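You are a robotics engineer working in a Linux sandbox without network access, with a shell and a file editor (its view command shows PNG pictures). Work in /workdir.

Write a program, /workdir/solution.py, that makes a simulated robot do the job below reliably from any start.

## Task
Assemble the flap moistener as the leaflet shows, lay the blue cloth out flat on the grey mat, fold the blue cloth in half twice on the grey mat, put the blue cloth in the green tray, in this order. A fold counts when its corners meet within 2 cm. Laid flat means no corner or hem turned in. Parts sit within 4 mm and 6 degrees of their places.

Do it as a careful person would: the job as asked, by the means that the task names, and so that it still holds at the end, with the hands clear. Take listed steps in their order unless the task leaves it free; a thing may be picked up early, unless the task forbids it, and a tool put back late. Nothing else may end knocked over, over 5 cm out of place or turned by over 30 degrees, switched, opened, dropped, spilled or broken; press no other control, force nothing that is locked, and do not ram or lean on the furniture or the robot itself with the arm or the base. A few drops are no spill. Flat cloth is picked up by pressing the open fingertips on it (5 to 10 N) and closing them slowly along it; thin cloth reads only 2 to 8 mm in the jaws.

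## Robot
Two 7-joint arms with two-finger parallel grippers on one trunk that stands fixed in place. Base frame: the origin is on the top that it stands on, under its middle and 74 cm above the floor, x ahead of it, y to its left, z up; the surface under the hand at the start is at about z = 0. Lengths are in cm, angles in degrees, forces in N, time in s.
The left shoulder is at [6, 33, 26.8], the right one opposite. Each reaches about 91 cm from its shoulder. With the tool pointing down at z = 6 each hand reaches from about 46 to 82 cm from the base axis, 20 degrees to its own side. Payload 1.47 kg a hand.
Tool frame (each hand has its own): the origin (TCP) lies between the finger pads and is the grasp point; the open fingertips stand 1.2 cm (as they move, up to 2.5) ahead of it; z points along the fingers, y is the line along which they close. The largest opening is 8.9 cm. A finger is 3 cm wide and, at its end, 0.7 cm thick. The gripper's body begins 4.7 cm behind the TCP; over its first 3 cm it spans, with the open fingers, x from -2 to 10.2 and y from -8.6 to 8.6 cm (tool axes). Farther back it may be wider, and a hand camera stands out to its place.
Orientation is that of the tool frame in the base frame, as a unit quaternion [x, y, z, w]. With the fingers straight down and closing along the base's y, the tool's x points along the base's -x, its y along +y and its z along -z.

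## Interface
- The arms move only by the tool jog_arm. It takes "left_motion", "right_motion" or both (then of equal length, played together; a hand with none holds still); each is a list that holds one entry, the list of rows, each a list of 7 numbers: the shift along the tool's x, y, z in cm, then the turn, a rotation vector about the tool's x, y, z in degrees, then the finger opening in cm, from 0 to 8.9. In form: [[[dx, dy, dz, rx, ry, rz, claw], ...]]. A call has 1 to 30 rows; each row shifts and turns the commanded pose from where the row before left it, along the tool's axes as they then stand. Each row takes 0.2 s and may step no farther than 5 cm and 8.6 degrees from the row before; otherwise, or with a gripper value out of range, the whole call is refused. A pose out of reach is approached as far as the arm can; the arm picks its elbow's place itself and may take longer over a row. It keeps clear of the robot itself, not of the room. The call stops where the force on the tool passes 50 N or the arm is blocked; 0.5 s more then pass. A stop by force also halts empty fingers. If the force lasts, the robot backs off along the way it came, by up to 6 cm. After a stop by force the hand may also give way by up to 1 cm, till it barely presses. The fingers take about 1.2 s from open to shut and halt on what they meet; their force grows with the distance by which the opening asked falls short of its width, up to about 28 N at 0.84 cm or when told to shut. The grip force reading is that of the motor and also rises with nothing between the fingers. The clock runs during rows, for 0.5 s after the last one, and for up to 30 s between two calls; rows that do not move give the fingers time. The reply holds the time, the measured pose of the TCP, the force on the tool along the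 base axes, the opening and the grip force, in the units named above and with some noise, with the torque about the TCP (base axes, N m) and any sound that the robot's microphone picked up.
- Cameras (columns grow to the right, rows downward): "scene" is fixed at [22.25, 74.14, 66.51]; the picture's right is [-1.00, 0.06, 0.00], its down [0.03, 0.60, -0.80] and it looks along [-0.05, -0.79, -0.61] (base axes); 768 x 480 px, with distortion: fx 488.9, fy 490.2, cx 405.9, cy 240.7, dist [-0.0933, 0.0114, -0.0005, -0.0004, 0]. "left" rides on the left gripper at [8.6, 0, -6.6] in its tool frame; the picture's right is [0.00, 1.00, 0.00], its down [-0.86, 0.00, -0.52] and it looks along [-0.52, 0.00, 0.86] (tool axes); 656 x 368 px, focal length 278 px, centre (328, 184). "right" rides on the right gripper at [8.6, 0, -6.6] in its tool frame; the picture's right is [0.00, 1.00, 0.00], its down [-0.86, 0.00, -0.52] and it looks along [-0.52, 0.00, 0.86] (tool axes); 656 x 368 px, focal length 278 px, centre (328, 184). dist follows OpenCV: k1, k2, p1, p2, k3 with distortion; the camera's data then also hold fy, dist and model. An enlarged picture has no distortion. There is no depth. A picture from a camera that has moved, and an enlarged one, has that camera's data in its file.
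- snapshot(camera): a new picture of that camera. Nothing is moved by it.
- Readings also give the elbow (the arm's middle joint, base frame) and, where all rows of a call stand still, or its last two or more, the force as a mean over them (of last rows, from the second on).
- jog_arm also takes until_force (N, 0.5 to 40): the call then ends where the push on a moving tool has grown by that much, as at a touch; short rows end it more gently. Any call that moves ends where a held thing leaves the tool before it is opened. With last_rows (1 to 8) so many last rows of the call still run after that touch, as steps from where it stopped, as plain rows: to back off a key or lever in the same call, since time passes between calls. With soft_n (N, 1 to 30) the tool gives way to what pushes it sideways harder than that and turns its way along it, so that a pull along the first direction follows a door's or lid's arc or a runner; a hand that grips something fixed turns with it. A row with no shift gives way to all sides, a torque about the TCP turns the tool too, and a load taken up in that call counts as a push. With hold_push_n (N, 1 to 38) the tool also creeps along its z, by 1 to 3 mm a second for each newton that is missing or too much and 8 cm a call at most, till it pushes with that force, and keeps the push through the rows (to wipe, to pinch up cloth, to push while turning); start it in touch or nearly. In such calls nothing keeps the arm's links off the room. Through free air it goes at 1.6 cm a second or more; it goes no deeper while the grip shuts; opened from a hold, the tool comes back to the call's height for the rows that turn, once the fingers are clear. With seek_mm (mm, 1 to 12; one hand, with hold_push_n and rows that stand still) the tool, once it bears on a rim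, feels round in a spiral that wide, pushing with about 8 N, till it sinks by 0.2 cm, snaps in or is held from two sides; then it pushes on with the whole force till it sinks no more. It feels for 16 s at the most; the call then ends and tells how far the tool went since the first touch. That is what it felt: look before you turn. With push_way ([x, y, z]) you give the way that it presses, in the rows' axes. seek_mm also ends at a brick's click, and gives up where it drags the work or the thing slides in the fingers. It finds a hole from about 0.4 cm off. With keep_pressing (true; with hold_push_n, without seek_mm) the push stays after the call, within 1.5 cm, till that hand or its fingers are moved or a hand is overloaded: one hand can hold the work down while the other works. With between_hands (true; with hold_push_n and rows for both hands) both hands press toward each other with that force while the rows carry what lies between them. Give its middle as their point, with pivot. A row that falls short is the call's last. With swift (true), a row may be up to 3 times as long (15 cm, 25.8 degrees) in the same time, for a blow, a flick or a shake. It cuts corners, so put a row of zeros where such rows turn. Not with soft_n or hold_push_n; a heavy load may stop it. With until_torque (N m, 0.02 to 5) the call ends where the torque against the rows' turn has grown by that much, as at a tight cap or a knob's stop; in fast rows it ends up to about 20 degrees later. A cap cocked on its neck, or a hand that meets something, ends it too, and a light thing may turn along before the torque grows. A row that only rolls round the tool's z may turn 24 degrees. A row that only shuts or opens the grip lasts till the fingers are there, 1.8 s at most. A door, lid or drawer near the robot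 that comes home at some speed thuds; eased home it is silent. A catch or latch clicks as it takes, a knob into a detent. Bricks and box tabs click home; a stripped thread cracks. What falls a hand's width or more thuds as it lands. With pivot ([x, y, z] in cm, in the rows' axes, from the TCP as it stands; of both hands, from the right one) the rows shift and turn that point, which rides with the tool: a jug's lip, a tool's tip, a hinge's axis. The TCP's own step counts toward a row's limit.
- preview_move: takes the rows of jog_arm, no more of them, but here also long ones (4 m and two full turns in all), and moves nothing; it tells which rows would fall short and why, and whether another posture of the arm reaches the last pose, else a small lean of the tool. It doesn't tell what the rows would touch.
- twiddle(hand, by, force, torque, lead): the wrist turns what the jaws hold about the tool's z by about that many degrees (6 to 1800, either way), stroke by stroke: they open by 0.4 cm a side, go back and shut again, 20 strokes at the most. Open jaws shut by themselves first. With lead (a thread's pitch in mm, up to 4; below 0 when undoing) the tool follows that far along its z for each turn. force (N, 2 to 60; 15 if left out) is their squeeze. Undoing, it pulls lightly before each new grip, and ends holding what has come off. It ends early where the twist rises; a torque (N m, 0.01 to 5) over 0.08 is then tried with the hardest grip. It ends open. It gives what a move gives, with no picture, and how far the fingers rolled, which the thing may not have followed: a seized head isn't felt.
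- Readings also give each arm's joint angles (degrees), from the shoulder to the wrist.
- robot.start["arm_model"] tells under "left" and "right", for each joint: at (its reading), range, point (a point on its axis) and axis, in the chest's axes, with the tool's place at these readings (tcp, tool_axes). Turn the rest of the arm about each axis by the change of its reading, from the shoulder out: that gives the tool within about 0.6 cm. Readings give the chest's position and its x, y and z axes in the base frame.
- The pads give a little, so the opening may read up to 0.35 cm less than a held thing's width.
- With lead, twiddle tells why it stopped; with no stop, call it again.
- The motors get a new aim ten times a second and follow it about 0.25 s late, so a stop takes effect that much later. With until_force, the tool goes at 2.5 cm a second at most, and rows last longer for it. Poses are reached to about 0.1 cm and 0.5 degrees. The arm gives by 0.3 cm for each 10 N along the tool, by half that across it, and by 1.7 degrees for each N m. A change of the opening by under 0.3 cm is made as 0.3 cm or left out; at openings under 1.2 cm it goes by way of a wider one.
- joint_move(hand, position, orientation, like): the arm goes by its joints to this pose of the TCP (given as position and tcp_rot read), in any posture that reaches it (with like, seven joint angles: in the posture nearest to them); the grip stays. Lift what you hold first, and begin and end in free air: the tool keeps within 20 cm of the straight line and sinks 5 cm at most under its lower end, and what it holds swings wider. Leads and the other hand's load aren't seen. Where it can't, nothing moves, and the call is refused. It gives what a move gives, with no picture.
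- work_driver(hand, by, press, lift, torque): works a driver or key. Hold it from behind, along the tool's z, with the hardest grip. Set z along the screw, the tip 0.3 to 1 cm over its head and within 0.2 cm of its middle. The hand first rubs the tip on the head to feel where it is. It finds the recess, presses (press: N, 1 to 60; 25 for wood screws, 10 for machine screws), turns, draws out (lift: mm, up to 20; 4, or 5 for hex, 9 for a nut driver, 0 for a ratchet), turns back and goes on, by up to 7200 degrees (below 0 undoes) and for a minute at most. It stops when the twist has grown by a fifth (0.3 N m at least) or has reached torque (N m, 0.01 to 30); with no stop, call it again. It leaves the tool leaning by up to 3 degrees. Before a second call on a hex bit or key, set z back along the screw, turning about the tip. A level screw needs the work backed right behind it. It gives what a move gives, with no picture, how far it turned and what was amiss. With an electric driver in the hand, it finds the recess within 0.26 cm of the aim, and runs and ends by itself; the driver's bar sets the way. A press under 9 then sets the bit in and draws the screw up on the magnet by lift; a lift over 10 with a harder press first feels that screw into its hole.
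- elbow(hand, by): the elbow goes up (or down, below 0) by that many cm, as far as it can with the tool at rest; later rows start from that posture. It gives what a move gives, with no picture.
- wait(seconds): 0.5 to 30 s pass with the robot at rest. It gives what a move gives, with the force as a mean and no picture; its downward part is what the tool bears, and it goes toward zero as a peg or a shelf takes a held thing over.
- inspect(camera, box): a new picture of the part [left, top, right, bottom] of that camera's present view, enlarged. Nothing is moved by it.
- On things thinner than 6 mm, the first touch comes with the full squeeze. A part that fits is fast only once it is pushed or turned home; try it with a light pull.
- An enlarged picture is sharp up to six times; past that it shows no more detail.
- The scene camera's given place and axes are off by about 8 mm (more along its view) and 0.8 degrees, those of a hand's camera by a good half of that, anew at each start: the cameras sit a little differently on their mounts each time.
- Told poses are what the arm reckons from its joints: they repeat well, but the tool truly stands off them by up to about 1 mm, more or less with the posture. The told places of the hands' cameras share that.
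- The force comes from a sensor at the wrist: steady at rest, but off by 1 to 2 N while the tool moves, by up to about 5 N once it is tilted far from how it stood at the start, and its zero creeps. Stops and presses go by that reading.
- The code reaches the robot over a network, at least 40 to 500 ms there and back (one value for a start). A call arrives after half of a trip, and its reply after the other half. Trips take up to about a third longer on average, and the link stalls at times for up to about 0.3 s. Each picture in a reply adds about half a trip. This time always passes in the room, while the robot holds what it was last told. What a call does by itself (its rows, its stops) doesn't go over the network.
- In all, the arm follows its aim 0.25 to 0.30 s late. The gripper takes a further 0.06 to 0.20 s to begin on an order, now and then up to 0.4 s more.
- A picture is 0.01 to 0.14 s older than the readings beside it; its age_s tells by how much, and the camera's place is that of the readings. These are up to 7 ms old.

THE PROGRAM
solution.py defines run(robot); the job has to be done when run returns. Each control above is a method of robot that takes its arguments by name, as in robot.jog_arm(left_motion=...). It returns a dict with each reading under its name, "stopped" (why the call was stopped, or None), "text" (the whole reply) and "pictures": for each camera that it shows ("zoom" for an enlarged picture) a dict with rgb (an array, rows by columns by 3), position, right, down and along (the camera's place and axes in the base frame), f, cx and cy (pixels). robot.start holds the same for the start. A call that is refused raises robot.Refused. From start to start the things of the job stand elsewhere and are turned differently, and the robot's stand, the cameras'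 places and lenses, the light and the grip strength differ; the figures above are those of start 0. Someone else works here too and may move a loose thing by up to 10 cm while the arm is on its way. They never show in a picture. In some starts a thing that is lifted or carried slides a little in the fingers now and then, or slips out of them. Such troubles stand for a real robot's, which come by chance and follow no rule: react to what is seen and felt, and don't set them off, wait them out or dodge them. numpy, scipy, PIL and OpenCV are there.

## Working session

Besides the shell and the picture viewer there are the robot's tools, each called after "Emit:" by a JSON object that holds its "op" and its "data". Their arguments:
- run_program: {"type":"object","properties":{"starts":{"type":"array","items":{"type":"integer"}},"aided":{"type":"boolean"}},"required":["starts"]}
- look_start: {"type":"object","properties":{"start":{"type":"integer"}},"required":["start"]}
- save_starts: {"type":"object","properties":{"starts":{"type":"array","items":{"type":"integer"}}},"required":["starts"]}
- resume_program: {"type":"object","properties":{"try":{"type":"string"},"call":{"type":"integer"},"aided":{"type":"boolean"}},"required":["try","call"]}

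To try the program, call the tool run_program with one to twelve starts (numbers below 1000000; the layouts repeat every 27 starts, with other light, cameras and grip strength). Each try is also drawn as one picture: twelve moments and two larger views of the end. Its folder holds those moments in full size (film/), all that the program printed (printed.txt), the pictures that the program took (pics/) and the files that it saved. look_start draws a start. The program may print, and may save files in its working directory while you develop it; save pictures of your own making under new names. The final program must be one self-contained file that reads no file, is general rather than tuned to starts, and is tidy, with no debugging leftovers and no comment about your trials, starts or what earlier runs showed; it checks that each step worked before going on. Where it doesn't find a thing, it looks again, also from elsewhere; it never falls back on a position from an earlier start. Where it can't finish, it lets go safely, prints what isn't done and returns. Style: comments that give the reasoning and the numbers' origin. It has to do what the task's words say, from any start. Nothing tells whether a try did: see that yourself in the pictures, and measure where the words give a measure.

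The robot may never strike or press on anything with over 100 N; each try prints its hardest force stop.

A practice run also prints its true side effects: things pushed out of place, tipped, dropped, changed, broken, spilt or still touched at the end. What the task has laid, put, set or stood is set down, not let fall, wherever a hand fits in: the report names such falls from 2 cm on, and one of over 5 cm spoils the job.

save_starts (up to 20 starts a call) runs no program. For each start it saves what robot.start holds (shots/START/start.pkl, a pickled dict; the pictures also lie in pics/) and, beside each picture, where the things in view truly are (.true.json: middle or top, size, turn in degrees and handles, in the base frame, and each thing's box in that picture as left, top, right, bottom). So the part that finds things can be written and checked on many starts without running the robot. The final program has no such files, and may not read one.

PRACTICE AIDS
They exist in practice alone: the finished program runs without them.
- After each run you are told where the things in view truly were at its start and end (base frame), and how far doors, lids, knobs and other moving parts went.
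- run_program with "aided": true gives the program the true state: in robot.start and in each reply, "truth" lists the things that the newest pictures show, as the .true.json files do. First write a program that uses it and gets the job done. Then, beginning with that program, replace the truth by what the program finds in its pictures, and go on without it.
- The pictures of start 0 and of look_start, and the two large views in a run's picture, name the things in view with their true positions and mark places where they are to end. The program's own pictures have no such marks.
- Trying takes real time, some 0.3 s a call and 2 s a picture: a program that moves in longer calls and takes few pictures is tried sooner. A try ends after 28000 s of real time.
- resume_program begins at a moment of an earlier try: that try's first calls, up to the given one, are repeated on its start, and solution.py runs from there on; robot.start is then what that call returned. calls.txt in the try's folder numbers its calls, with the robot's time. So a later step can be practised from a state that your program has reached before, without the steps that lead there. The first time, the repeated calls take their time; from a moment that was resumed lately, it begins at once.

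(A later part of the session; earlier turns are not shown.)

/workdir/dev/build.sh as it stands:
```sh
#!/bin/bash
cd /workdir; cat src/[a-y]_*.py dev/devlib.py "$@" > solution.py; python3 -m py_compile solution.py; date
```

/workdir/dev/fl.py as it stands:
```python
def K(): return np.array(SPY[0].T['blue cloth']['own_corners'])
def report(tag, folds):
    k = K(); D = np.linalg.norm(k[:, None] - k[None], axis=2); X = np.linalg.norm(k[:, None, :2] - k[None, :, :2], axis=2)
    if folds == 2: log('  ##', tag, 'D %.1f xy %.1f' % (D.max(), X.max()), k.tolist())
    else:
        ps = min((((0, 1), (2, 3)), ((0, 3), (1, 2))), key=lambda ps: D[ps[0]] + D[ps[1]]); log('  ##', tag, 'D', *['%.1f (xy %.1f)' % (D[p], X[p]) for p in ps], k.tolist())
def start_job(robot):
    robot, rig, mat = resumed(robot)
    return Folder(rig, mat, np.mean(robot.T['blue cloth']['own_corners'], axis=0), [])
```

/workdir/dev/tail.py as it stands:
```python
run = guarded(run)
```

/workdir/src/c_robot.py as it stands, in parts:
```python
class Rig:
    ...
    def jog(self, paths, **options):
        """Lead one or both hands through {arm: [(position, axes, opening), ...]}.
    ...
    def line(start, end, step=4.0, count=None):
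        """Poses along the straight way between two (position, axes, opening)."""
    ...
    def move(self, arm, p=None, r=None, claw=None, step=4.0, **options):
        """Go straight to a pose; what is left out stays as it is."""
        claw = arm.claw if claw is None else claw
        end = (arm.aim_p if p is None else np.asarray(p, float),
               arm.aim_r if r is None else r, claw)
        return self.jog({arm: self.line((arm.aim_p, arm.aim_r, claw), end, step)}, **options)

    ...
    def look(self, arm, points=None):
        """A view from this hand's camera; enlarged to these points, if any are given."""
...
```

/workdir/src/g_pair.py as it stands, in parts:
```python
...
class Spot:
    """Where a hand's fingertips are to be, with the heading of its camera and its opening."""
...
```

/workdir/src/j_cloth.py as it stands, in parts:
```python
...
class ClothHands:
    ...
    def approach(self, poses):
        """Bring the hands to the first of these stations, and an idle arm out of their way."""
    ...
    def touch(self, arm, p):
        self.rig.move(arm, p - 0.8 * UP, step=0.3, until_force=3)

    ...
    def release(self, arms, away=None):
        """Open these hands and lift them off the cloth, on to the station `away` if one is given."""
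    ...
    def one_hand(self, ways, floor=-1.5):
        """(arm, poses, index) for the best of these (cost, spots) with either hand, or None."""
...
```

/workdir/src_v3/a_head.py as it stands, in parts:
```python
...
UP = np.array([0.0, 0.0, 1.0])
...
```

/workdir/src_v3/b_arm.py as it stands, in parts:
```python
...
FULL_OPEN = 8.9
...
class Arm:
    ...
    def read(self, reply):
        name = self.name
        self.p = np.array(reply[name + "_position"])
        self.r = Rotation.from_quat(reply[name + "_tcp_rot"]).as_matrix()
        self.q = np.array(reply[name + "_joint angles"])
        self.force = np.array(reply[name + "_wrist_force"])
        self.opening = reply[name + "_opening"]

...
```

```bash
cd /workdir; sed -n 1,175p src/h_parts.py
```

```text
# ---------------------------------------------------------------------------------------------
# The moistener's parts, and seeing them
# ---------------------------------------------------------------------------------------------
# All measures were taken from enlarged pictures. A part's own frame has its origin under the
# middle and x along the length. Edges are rows (point, tangent); solids are rows of planes.

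EDGE_STEP = 0.25


def block(x, y, z):
    """A box between these bounds, as planes (outward normal, offset)."""
    bounds = np.sort([x, y, z], axis=1)
    return np.c_[np.r_[-np.eye(3), np.eye(3)], np.r_[-bounds[:, 0], bounds[:, 1]]]


def circle(axis, centre, radius):
    """Points and tangents round the x axis (0) or the z axis (2)."""
    angles = np.linspace(0, 2 * np.pi, int(2 * np.pi * radius / EDGE_STEP), endpoint=False)
    out = np.roll(np.c_[0 * angles, np.cos(angles), np.sin(angles)], axis, axis=1)
    return np.c_[np.add(centre, radius * out), np.cross(np.eye(3)[axis], out)]


def drum(axis, centre, radius, length):
    """A cylinder as planes."""
    rim = circle(axis, (0, 0, 0), 1.0)[:, :3]
    normals = np.r_[rim, np.eye(3)[[axis]], -np.eye(3)[[axis]]]
    return np.c_[normals, normals @ centre + np.r_[np.full(len(rim), radius), [length / 2] * 2]]


def stroke(a, b):
    """Points and tangents from a to b."""
    count = max(int(dist(a, b) / EDGE_STEP), 1)
    shares = (np.arange(count)[:, None] + 0.5) / count
    return np.c_[a + shares * np.subtract(b, a), np.tile(unit(np.subtract(b, a)), (count, 1))]


def mirrored(*strokes):
    """These strokes (a, b) in all four quarters of a part."""
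    return np.vstack([stroke(np.multiply(a, signs), np.multiply(b, signs)) for a, b in strokes
                      for signs in itertools.product((1, -1), (1, -1), (1,))])


def border(x, y, z, notch=0.0):
    """The edges of a level rectangle with these half sides, less a notch in either end."""
    return mirrored(((0, y, z), (x - 0.1, y, z)), ((x, notch, z), (x, y - 0.1, z)))


def frame_of(outer, inner, z):
    """The four bars of a frame with these outer and inner half sides, as solids."""
    return [block(*xy, z) for s in (-1, 1) for xy in (
        ((-outer[0], outer[0]), (s * inner[1], s * outer[1])),
        ((s * inner[0], s * outer[0]), (-outer[1], outer[1])))]


def hidden(solids, points, eye):
    """Which of these points lie behind one of the solids, as seen from the eye."""
    behind = np.zeros(len(points), bool)
    for planes in solids:
        outside = points @ planes[:, :3].T - planes[:, 3] + 0.04
        slope = (eye - points) @ planes[:, :3].T
        crossing = -outside / np.where(np.abs(slope) < 1e-9, 1e-9, slope)
        enter = np.where(slope < 0, crossing, 0).max(axis=1).clip(0)
        behind |= enter < np.where(slope >= 0, crossing, 1).min(axis=1)
    return behind


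def redness(view):
    return np.minimum(tint(view, 1, -1, 0), 0.6 - tint(view, 0, 1, -1)) / 0.35


def navy(view):
    return tint(view, -1, 0, 1) / 0.4


def orange(view):
    return np.minimum(tint(view, 1, -1, 0) / 0.3, tint(view, 0, 1, -1) / 0.45)


def neutral(view):
    return 1.5 - np.maximum(np.abs(tint(view, 1, -1, 0)), np.abs(tint(view, 0, 1, -1))) / 0.16


def pale(view):
    light = brightness(view)
    return np.minimum(neutral(view), (light - np.percentile(light, 70)) / 0.35 + 1.4)


class Part:
    """What a part looks like, how it is handled, and where it is (origin `p`, axes `r`).

    The jaws take it across `width`, with the fingertips `grip` over its origin. In its place
    its origin stands `seat` over that of the part that bears it, and it passes that part's top
    at `entry`. The fingers may have to leave it up to `short` over its place.
    """

    rest = 0.0           # the height of its origin where it lies ready
    round = False
    short = 0.0
    spare = 1.6          # how much wider than the part the jaws open
    pitches = (0, 12, -12, 24, -24)

    def __init__(self):
        self.p, self.r = None, np.eye(3)

    @property
    def yaw(self):
        return heading(self.r[:2, 0])

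    def put(self, xy, yaw, z=None):
        self.p, self.r = at(xy, self.rest if z is None else z), turn(UP, yaw)

    def box(self):
        return Box(self.p, self.yaw, *self.size[:2], self.p[2] + self.size[2])

    def middle(self):
        return self.p + self.r[:, 2] * self.size[2] / 2

    def corners(self, margin=0.0):
        signs = np.array(list(itertools.product((-1, 1), repeat=3)))
        return self.middle() + signs * (np.divide(self.size, 2) + margin) @ self.r.T

    def hull(self):
        """Points whose outline in a picture covers the part."""
        return self.edges[:, :3] * (1.03, 1.04, 1) @ self.r.T + self.p

    def contour(self, eye):
        """The edges that may show from this point of its own frame."""
        return self.edges

    def hides(self, points, eye):
        return hidden(self.solids, (points - self.p) @ self.r, (eye - self.p) @ self.r)


class Foot(Part):
    name, size, colour = "foot", (11.2, 8.0, 1.6), staticmethod(redness)
    solids = [block((-5.53, 5.53), (-3.93, 3.93), (0.05, 1.0)),
              *frame_of((5.0, 3.6), (4.5, 3.1), (1, 1.6)),
              *frame_of((5.0, 3.6), (4.28, 2.88), (1, 1.38))]
    edges = np.vstack([border(5.55, 3.95, 0.05), border(5.55, 3.95, 0.95), border(5.0, 3.6, 1.6),
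                       border(5.0, 3.6, 1.0), border(4.5, 3.1, 1.6), border(4.28, 2.88, 1.38),
                       border(4.28, 2.88, 1.0)])
    outline = border(5.5, 3.9, 0.9)
    face = np.vstack([border(4.8, 3.3, 1.6), border(3, 2, 1)])


class Well(Part):
    name, size, colour = "well", (8.4, 5.6, 5.2), staticmethod(navy)
    width, grip, seat, entry = 5.6, 2.0, 1.0, 1.6
    solids = [block((-4.2, 4.2), (-2.8, 2.8), (0, 0.45)),
              *frame_of((4.2, 2.8), (3.6, 2.3), (0, 5.2))]
    edges = np.vstack([border(4.2, 2.8, 5.2, 0.75), border(3.6, 2.3, 5.2, 0.75),
                       border(4.2, 2.8, 0), mirrored(((4.2, 2.8, 0.2), (4.2, 2.8, 5.0)),
                                                     ((4.2, 0.45, 3.9), (4.2, 0.45, 4.9)))])
    outline = border(4.2, 2.8, 5.2)
    face = border(3.8, 2.45, 5.2, 0.8)


class Wick(Part):
    name, size, colour, round = "wick", (4.0, 4.0, 1.7), staticmethod(orange), True
    # The fingers fit into the well only lengthwise, nearly upright and with 0.2 cm to spare.
    width, grip, seat, entry, pitches = 4.0, 0.8, 0.45, 5.2, (0, 6, -6)
    solids = [drum(2, (0, 0, 0.85), 1.98, 1.7)]
    edges = np.vstack([circle(2, (0, 0, 0.02), 1.98), circle(2, (0, 0, 1.68), 1.98)])
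    outline = circle(2, (0, 0, 1.7), 2.0)
    face = np.vstack([circle(2, (0, 0, 1.7), 1.5), circle(2, (0, 0, 1.7), 0.7)])


class Roller(Part):
    name, size, colour = "roller", (8.8, 3.8, 3.8), staticmethod(pale)
    rest = 0.3           # on its chock
    # The fingertips meet the well's rim when the stubs have just entered the notches.
    width, grip, seat, entry, short = 3.8, 1.4, 2.35, 5.2, 1.55
    pitches = (0, 10, -10)
    solids = [drum(0, (0, 0, 1.9), 1.9, 7.0), drum(0, (0, 0, 1.9), 0.4, 8.8)]
    edges = np.vstack([circle(0, (s * x, 0, 1.9), radius) for s in (-1, 1)
```

```bash
cd /workdir; cat > dev/exp22.py <<'EOF'
def spin(job, xy, side, by, shift=(0, 0)):
    arm, poses, _ = job.one_hand([(0, [Spot(xy + np.array(shift) * s, z, sd + by * s, FULL_OPEN) for s, z in ((0, 7), (0, 0), (1, 0), (1, 7))]) for sd in (side, side + 180)])
    job.approach(poses); (p, r, _), (end, end_r, _) = poses[1][arm], poses[2][arm]
    job.rig.move(arm, p + 1.5 * UP, r); job.touch(arm, p); here = (arm.aim_p, arm.aim_r, FULL_OPEN)
    job.rig.jog({arm: [here] + job.rig.line(here, (end + arm.aim_p - p, end_r, FULL_OPEN), count=20)}, hold_push_n=4); job.release([arm], poses[-1]); job.centre = xy + shift
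def run(robot):
    job = start_job(robot); outline = job.look()
    spin(job, outline.centre, 0, 0, (14, 0)); outline = job.look()
    spin(job, outline.centre, 0, 60); outline = job.look()
    spin(job, outline.centre, 60, -60, (-12, -4)); outline = job.look()
EOF
cd dev; ./build.sh dev/clothlog.py dev/state.py dev/fl.py dev/exp22.py dev/tail.py
```

```text
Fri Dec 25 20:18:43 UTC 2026
```

Emit:
{"op": "resume_program", "data": {"try": "027_start13", "call": 162, "aided": true}}

```text
start 13: the program ran to its end; ended at 520 s after 53 calls; force stops 0; side effects: none; picture: runs/052_start13/film.png
truly, at the start (base frame, cm): moistener foot middle [11.2, -6.9, 0.8], turned -97.0 degrees; blue well middle [21.1, -21.2, 2.6], turned -96.0 degrees; felt wick middle [6.6, -19.4, 0.9], turned 94.0 degrees; white roller middle [28.4, -27.7, 2.2], turned -5.0 degrees; steel collar middle [36.2, -7.3, 0.6], turned 14.0 degrees; blue cloth middle [25.8, 22.7, 2.3], its own corners [[21.4, 24.4, 0.4], [24.5, 12.3, 0.2], [22.0, 21.9, 4.5], [22.3, 32.1, 0.1]], 22% lying open; grey mat top [28.3, 19.0, 0.0], turned -90.0 degrees; green tray top [34.4, -45.7, 0.4], turned -90.0 degrees; green tray middle [34.4, -45.7, 1.1], turned -90.0 degrees; roller chock middle [28.6, -27.7, 0.6], turned -96.0 degrees; moistener leaflet middle [63.9, -14.8, 13.3], turned -88.0 degrees
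truly, at the end (base frame, cm): moistener foot middle [11.2, -6.9, 0.8], turned -97.0 degrees; blue well middle [21.1, -21.2, 2.6], turned -96.0 degrees; felt wick middle [6.6, -19.4, 0.9], turned 94.0 degrees; white roller middle [28.4, -27.7, 2.2], turned -5.0 degrees; steel collar middle [36.2, -7.3, 0.6], turned 14.0 degrees; blue cloth middle [33.3, 12.1, 0.3], its own corners [[21.4, 27.0, 0.3], [48.6, 23.1, 0.1], [46.4, 0.9, 0.1], [19.1, -0.8, 0.6]], 88% lying open; grey mat top [28.3, 19.0, 0.0], turned -90.0 degrees; green tray top [34.4, -45.7, 0.4], turned -90.0 degrees; yellow t-shirt middle [28.8, 54.4, 5.2], its own corners (two of the hem, then the upper outer ends) [[38.5, 57.5, 4.9], [38.2, 51.0, 5.5], [31.6, 48.8, 5.0], [31.0, 60.0, 5.0]], the middle of its top edge [38.7, 54.5, 4.7], 28% lying open; folded yellow t-shirt middle [30.6, 53.8, 3.0], turned -89.0 degrees; folded yellow t-shirt middle [30.1, 54.2, 1.0], turned -91.0 degrees
```

```bash
cd /workdir/dev; R=$(ls ../runs | tail -1); cut -c1-220 ../runs/$R/log.txt; H=22 python3 outs.py 4 0.9 $R
```

```text
5 look truth [[18.2, 30.2, 0.3], [46.2, 29.5, 0.1], [45.1, 1.7, 0.1], [16.7, 2.5, 0.5]] 0.98 1.1
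5 look area 1.01 long 41 sides [28.68 28.27 28.65 28.41] cut [0.45 0.15 0.57 0.62] over 1.1 hems [0.12, 0.16, np.float64(0.18)] 
10 release l [45.51 15.82  0.12] 0 8.87
24 look truth [[31.8, 29.9, 0.3], [59.4, 28.8, 0.1], [53.5, 1.7, 0.6], [30.6, 2.6, 0.5]] 0.9 3.1
24 look area 0.90 long 40 sides [22.88 28.73 29.22 28.83] cut [0.6  0.02 1.84 0.79] over 15.4 hems [0.17, 0.21, np.float64(0.69)] 
29 release l [44.06 16.26  0.12] 60 8.87
43 look truth [[29.9, 25.1, 0.1], [50.0, 32.6, 0.1], [58.2, 8.3, 0.1], [38.8, 0.1, 0.5]] 0.72 3.0
43 look area 0.71 long 36 sides [25.06 21.47 25.48 24.59] cut [0.31 0.54 0.51 1.65] over 12.7 hems [np.float64(0.9), np.float64(0.96), np.float64(0.97)] 
48 release l [31.77 12.3   0.12] 0 8.87
53 look truth [[21.4, 27.0, 0.3], [48.6, 23.1, 0.1], [46.4, 0.9, 0.1], [19.1, -0.8, 0.6]] 0.88 1.6
53 look area 0.90 long 39 sides [26.54 23.53 28.28 29.97] cut [1.12 0.44 0.42 1.13] over 3.2 hems [np.float64(0.29), 0.33, np.float64(0.57)] 
```

View /workdir/view/a.png

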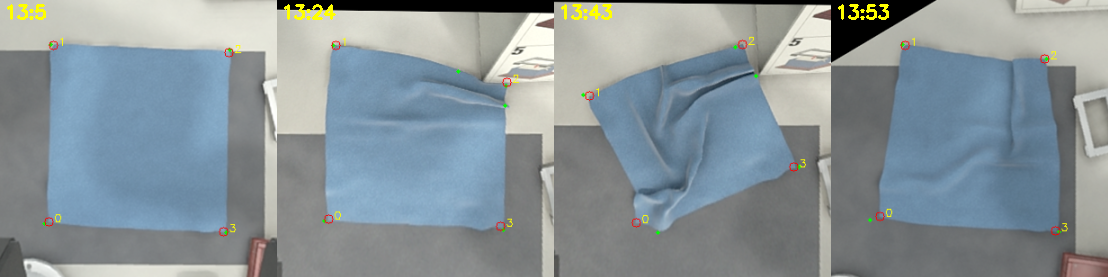

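```bash
cd /workdir; python3 - <<'EOF'
s=open('dev/exp22.py').read()
i=s.index('def run')
s=s[:i]+'''def run(robot):
    job = start_job(robot); outline = job.look()
    spin(job, outline.centre, 90, 0, (0, 8)); outline = job.look()
    spin(job, outline.centre, 0, 0, (8, 0)); outline = job.look()
    spin(job, outline.centre, 0, 20); outline = job.look()
    spin(job, outline.centre, 20, -20, (-9, -8)); outline = job.look()
'''
open('dev/exp22.py','w').write(s)
EOF
cd dev; ./build.sh dev/clothlog.py dev/state.py dev/fl.py dev/exp22.py dev/tail.py
```

```text
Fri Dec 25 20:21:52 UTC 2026
```

Emit:
{"op": "resume_program", "data": {"try": "027_start13", "call": 162, "aided": true}}

```text
start 13: the program ran to its end; ended at 516 s after 46 calls; force stops 0; side effects: none; picture: runs/053_start13/film.png
truly, at the start (base frame, cm): moistener foot middle [11.2, -6.9, 0.8], turned -97.0 degrees; blue well middle [21.1, -21.2, 2.6], turned -96.0 degrees; felt wick middle [6.6, -19.4, 0.9], turned 94.0 degrees; white roller middle [28.4, -27.7, 2.2], turned -5.0 degrees; steel collar middle [36.2, -7.3, 0.6], turned 14.0 degrees; blue cloth middle [25.8, 22.7, 2.3], its own corners [[21.4, 24.4, 0.4], [24.5, 12.3, 0.2], [22.0, 21.9, 4.5], [22.3, 32.1, 0.1]], 22% lying open; grey mat top [28.3, 19.0, 0.0], turned -90.0 degrees; green tray top [34.4, -45.7, 0.4], turned -90.0 degrees; green tray middle [34.4, -45.7, 1.1], turned -90.0 degrees; roller chock middle [28.6, -27.7, 0.6], turned -96.0 degrees; moistener leaflet middle [63.9, -14.8, 13.3], turned -88.0 degrees
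truly, at the end (base frame, cm): moistener foot middle [11.2, -6.9, 0.8], turned -97.0 degrees; blue well middle [21.1, -21.2, 2.6], turned -96.0 degrees; felt wick middle [6.6, -19.4, 0.9], turned 94.0 degrees; white roller middle [28.4, -27.7, 2.2], turned -5.0 degrees; steel collar middle [36.2, -7.3, 0.6], turned 14.0 degrees; blue cloth middle [30.8, 16.1, 0.2], its own corners [[19.9, 31.8, 0.3], [46.2, 28.1, 0.1], [43.0, 0.7, 0.1], [14.9, 4.4, 0.5]], 96% lying open; grey mat top [28.3, 19.0, 0.0], turned -90.0 degrees; yellow t-shirt middle [28.8, 54.4, 5.2], its own corners (two of the hem, then the upper outer ends) [[38.5, 57.5, 4.9], [38.2, 51.0, 5.5], [31.6, 48.8, 5.0], [31.0, 60.0, 5.0]], the middle of its top edge [38.7, 54.5, 4.7], 28% lying open; folded yellow t-shirt middle [30.6, 53.8, 3.0], turned -89.0 degrees; folded yellow t-shirt middle [30.1, 54.2, 1.0], turned -91.0 degrees
```

```bash
cd /workdir/dev; R=$(ls ../runs | tail -1); cut -c1-160 ../runs/$R/log.txt; H=22 python3 outs.py 5 0.8 $R
```

```text
5 look truth [[18.2, 30.2, 0.3], [46.2, 29.5, 0.1], [45.1, 1.7, 0.1], [16.7, 2.5, 0.5]] 0.98 1.1
5 look area 1.01 long 41 sides [28.72 28.21 28.61 28.46] cut [0.44 0.17 0.52 0.65] over 1.0 hems [0.11, 0.16, 0.17] 
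10 release l [31.54 23.84  0.13] 89 8.87
15 look truth [[18.4, 37.8, 0.3], [46.4, 37.0, 0.1], [45.1, 9.4, 0.1], [17.2, 10.1, 0.6]] 0.99 1.0
15 look area 1.00 long 41 sides [28.19 28.01 28.69 28.78] cut [0.52 0.08 0.59 0.74] over 1.3 hems [0.08, 0.12, 0.17] 
20 release l [39.71 23.58  0.1 ] 0 8.87
26 look truth [[25.9, 37.7, 0.3], [53.6, 37.6, 0.1], [53.0, 9.7, 0.1], [24.9, 10.3, 0.5]] 0.98 1.1
26 look area 0.99 long 40 sides [28.28 28.44 27.92 28.62] cut [0.48 0.33 0.46 0.74] over 8.2 hems [0.13, np.float64(0.14), 0.15] 
31 release l [39.26 23.76  0.12] 19 8.87
36 look truth [[25.0, 35.7, 0.2], [50.8, 39.3, 0.1], [54.2, 11.8, 0.1], [28.1, 8.2, 0.5]] 0.92 2.1
36 look area 0.94 long 39 sides [28.48 26.86 27.75 27.12] cut [0.95 0.49 0.21 0.53] over 9.1 hems [0.1, 0.17, np.float64(0.35)] 
41 release l [30.47 15.73  0.12] 0 8.87
46 look truth [[19.9, 31.8, 0.3], [46.2, 28.1, 0.1], [43.0, 0.7, 0.1], [14.9, 4.4, 0.5]] 0.96 1.6
46 look area 0.98 long 40 sides [29.02 28.   27.07 28.72] cut [0.62 0.52 0.27 0.73] over 0.8 hems [np.float64(0.14), 0.15, np.float64(0.33)] 
```

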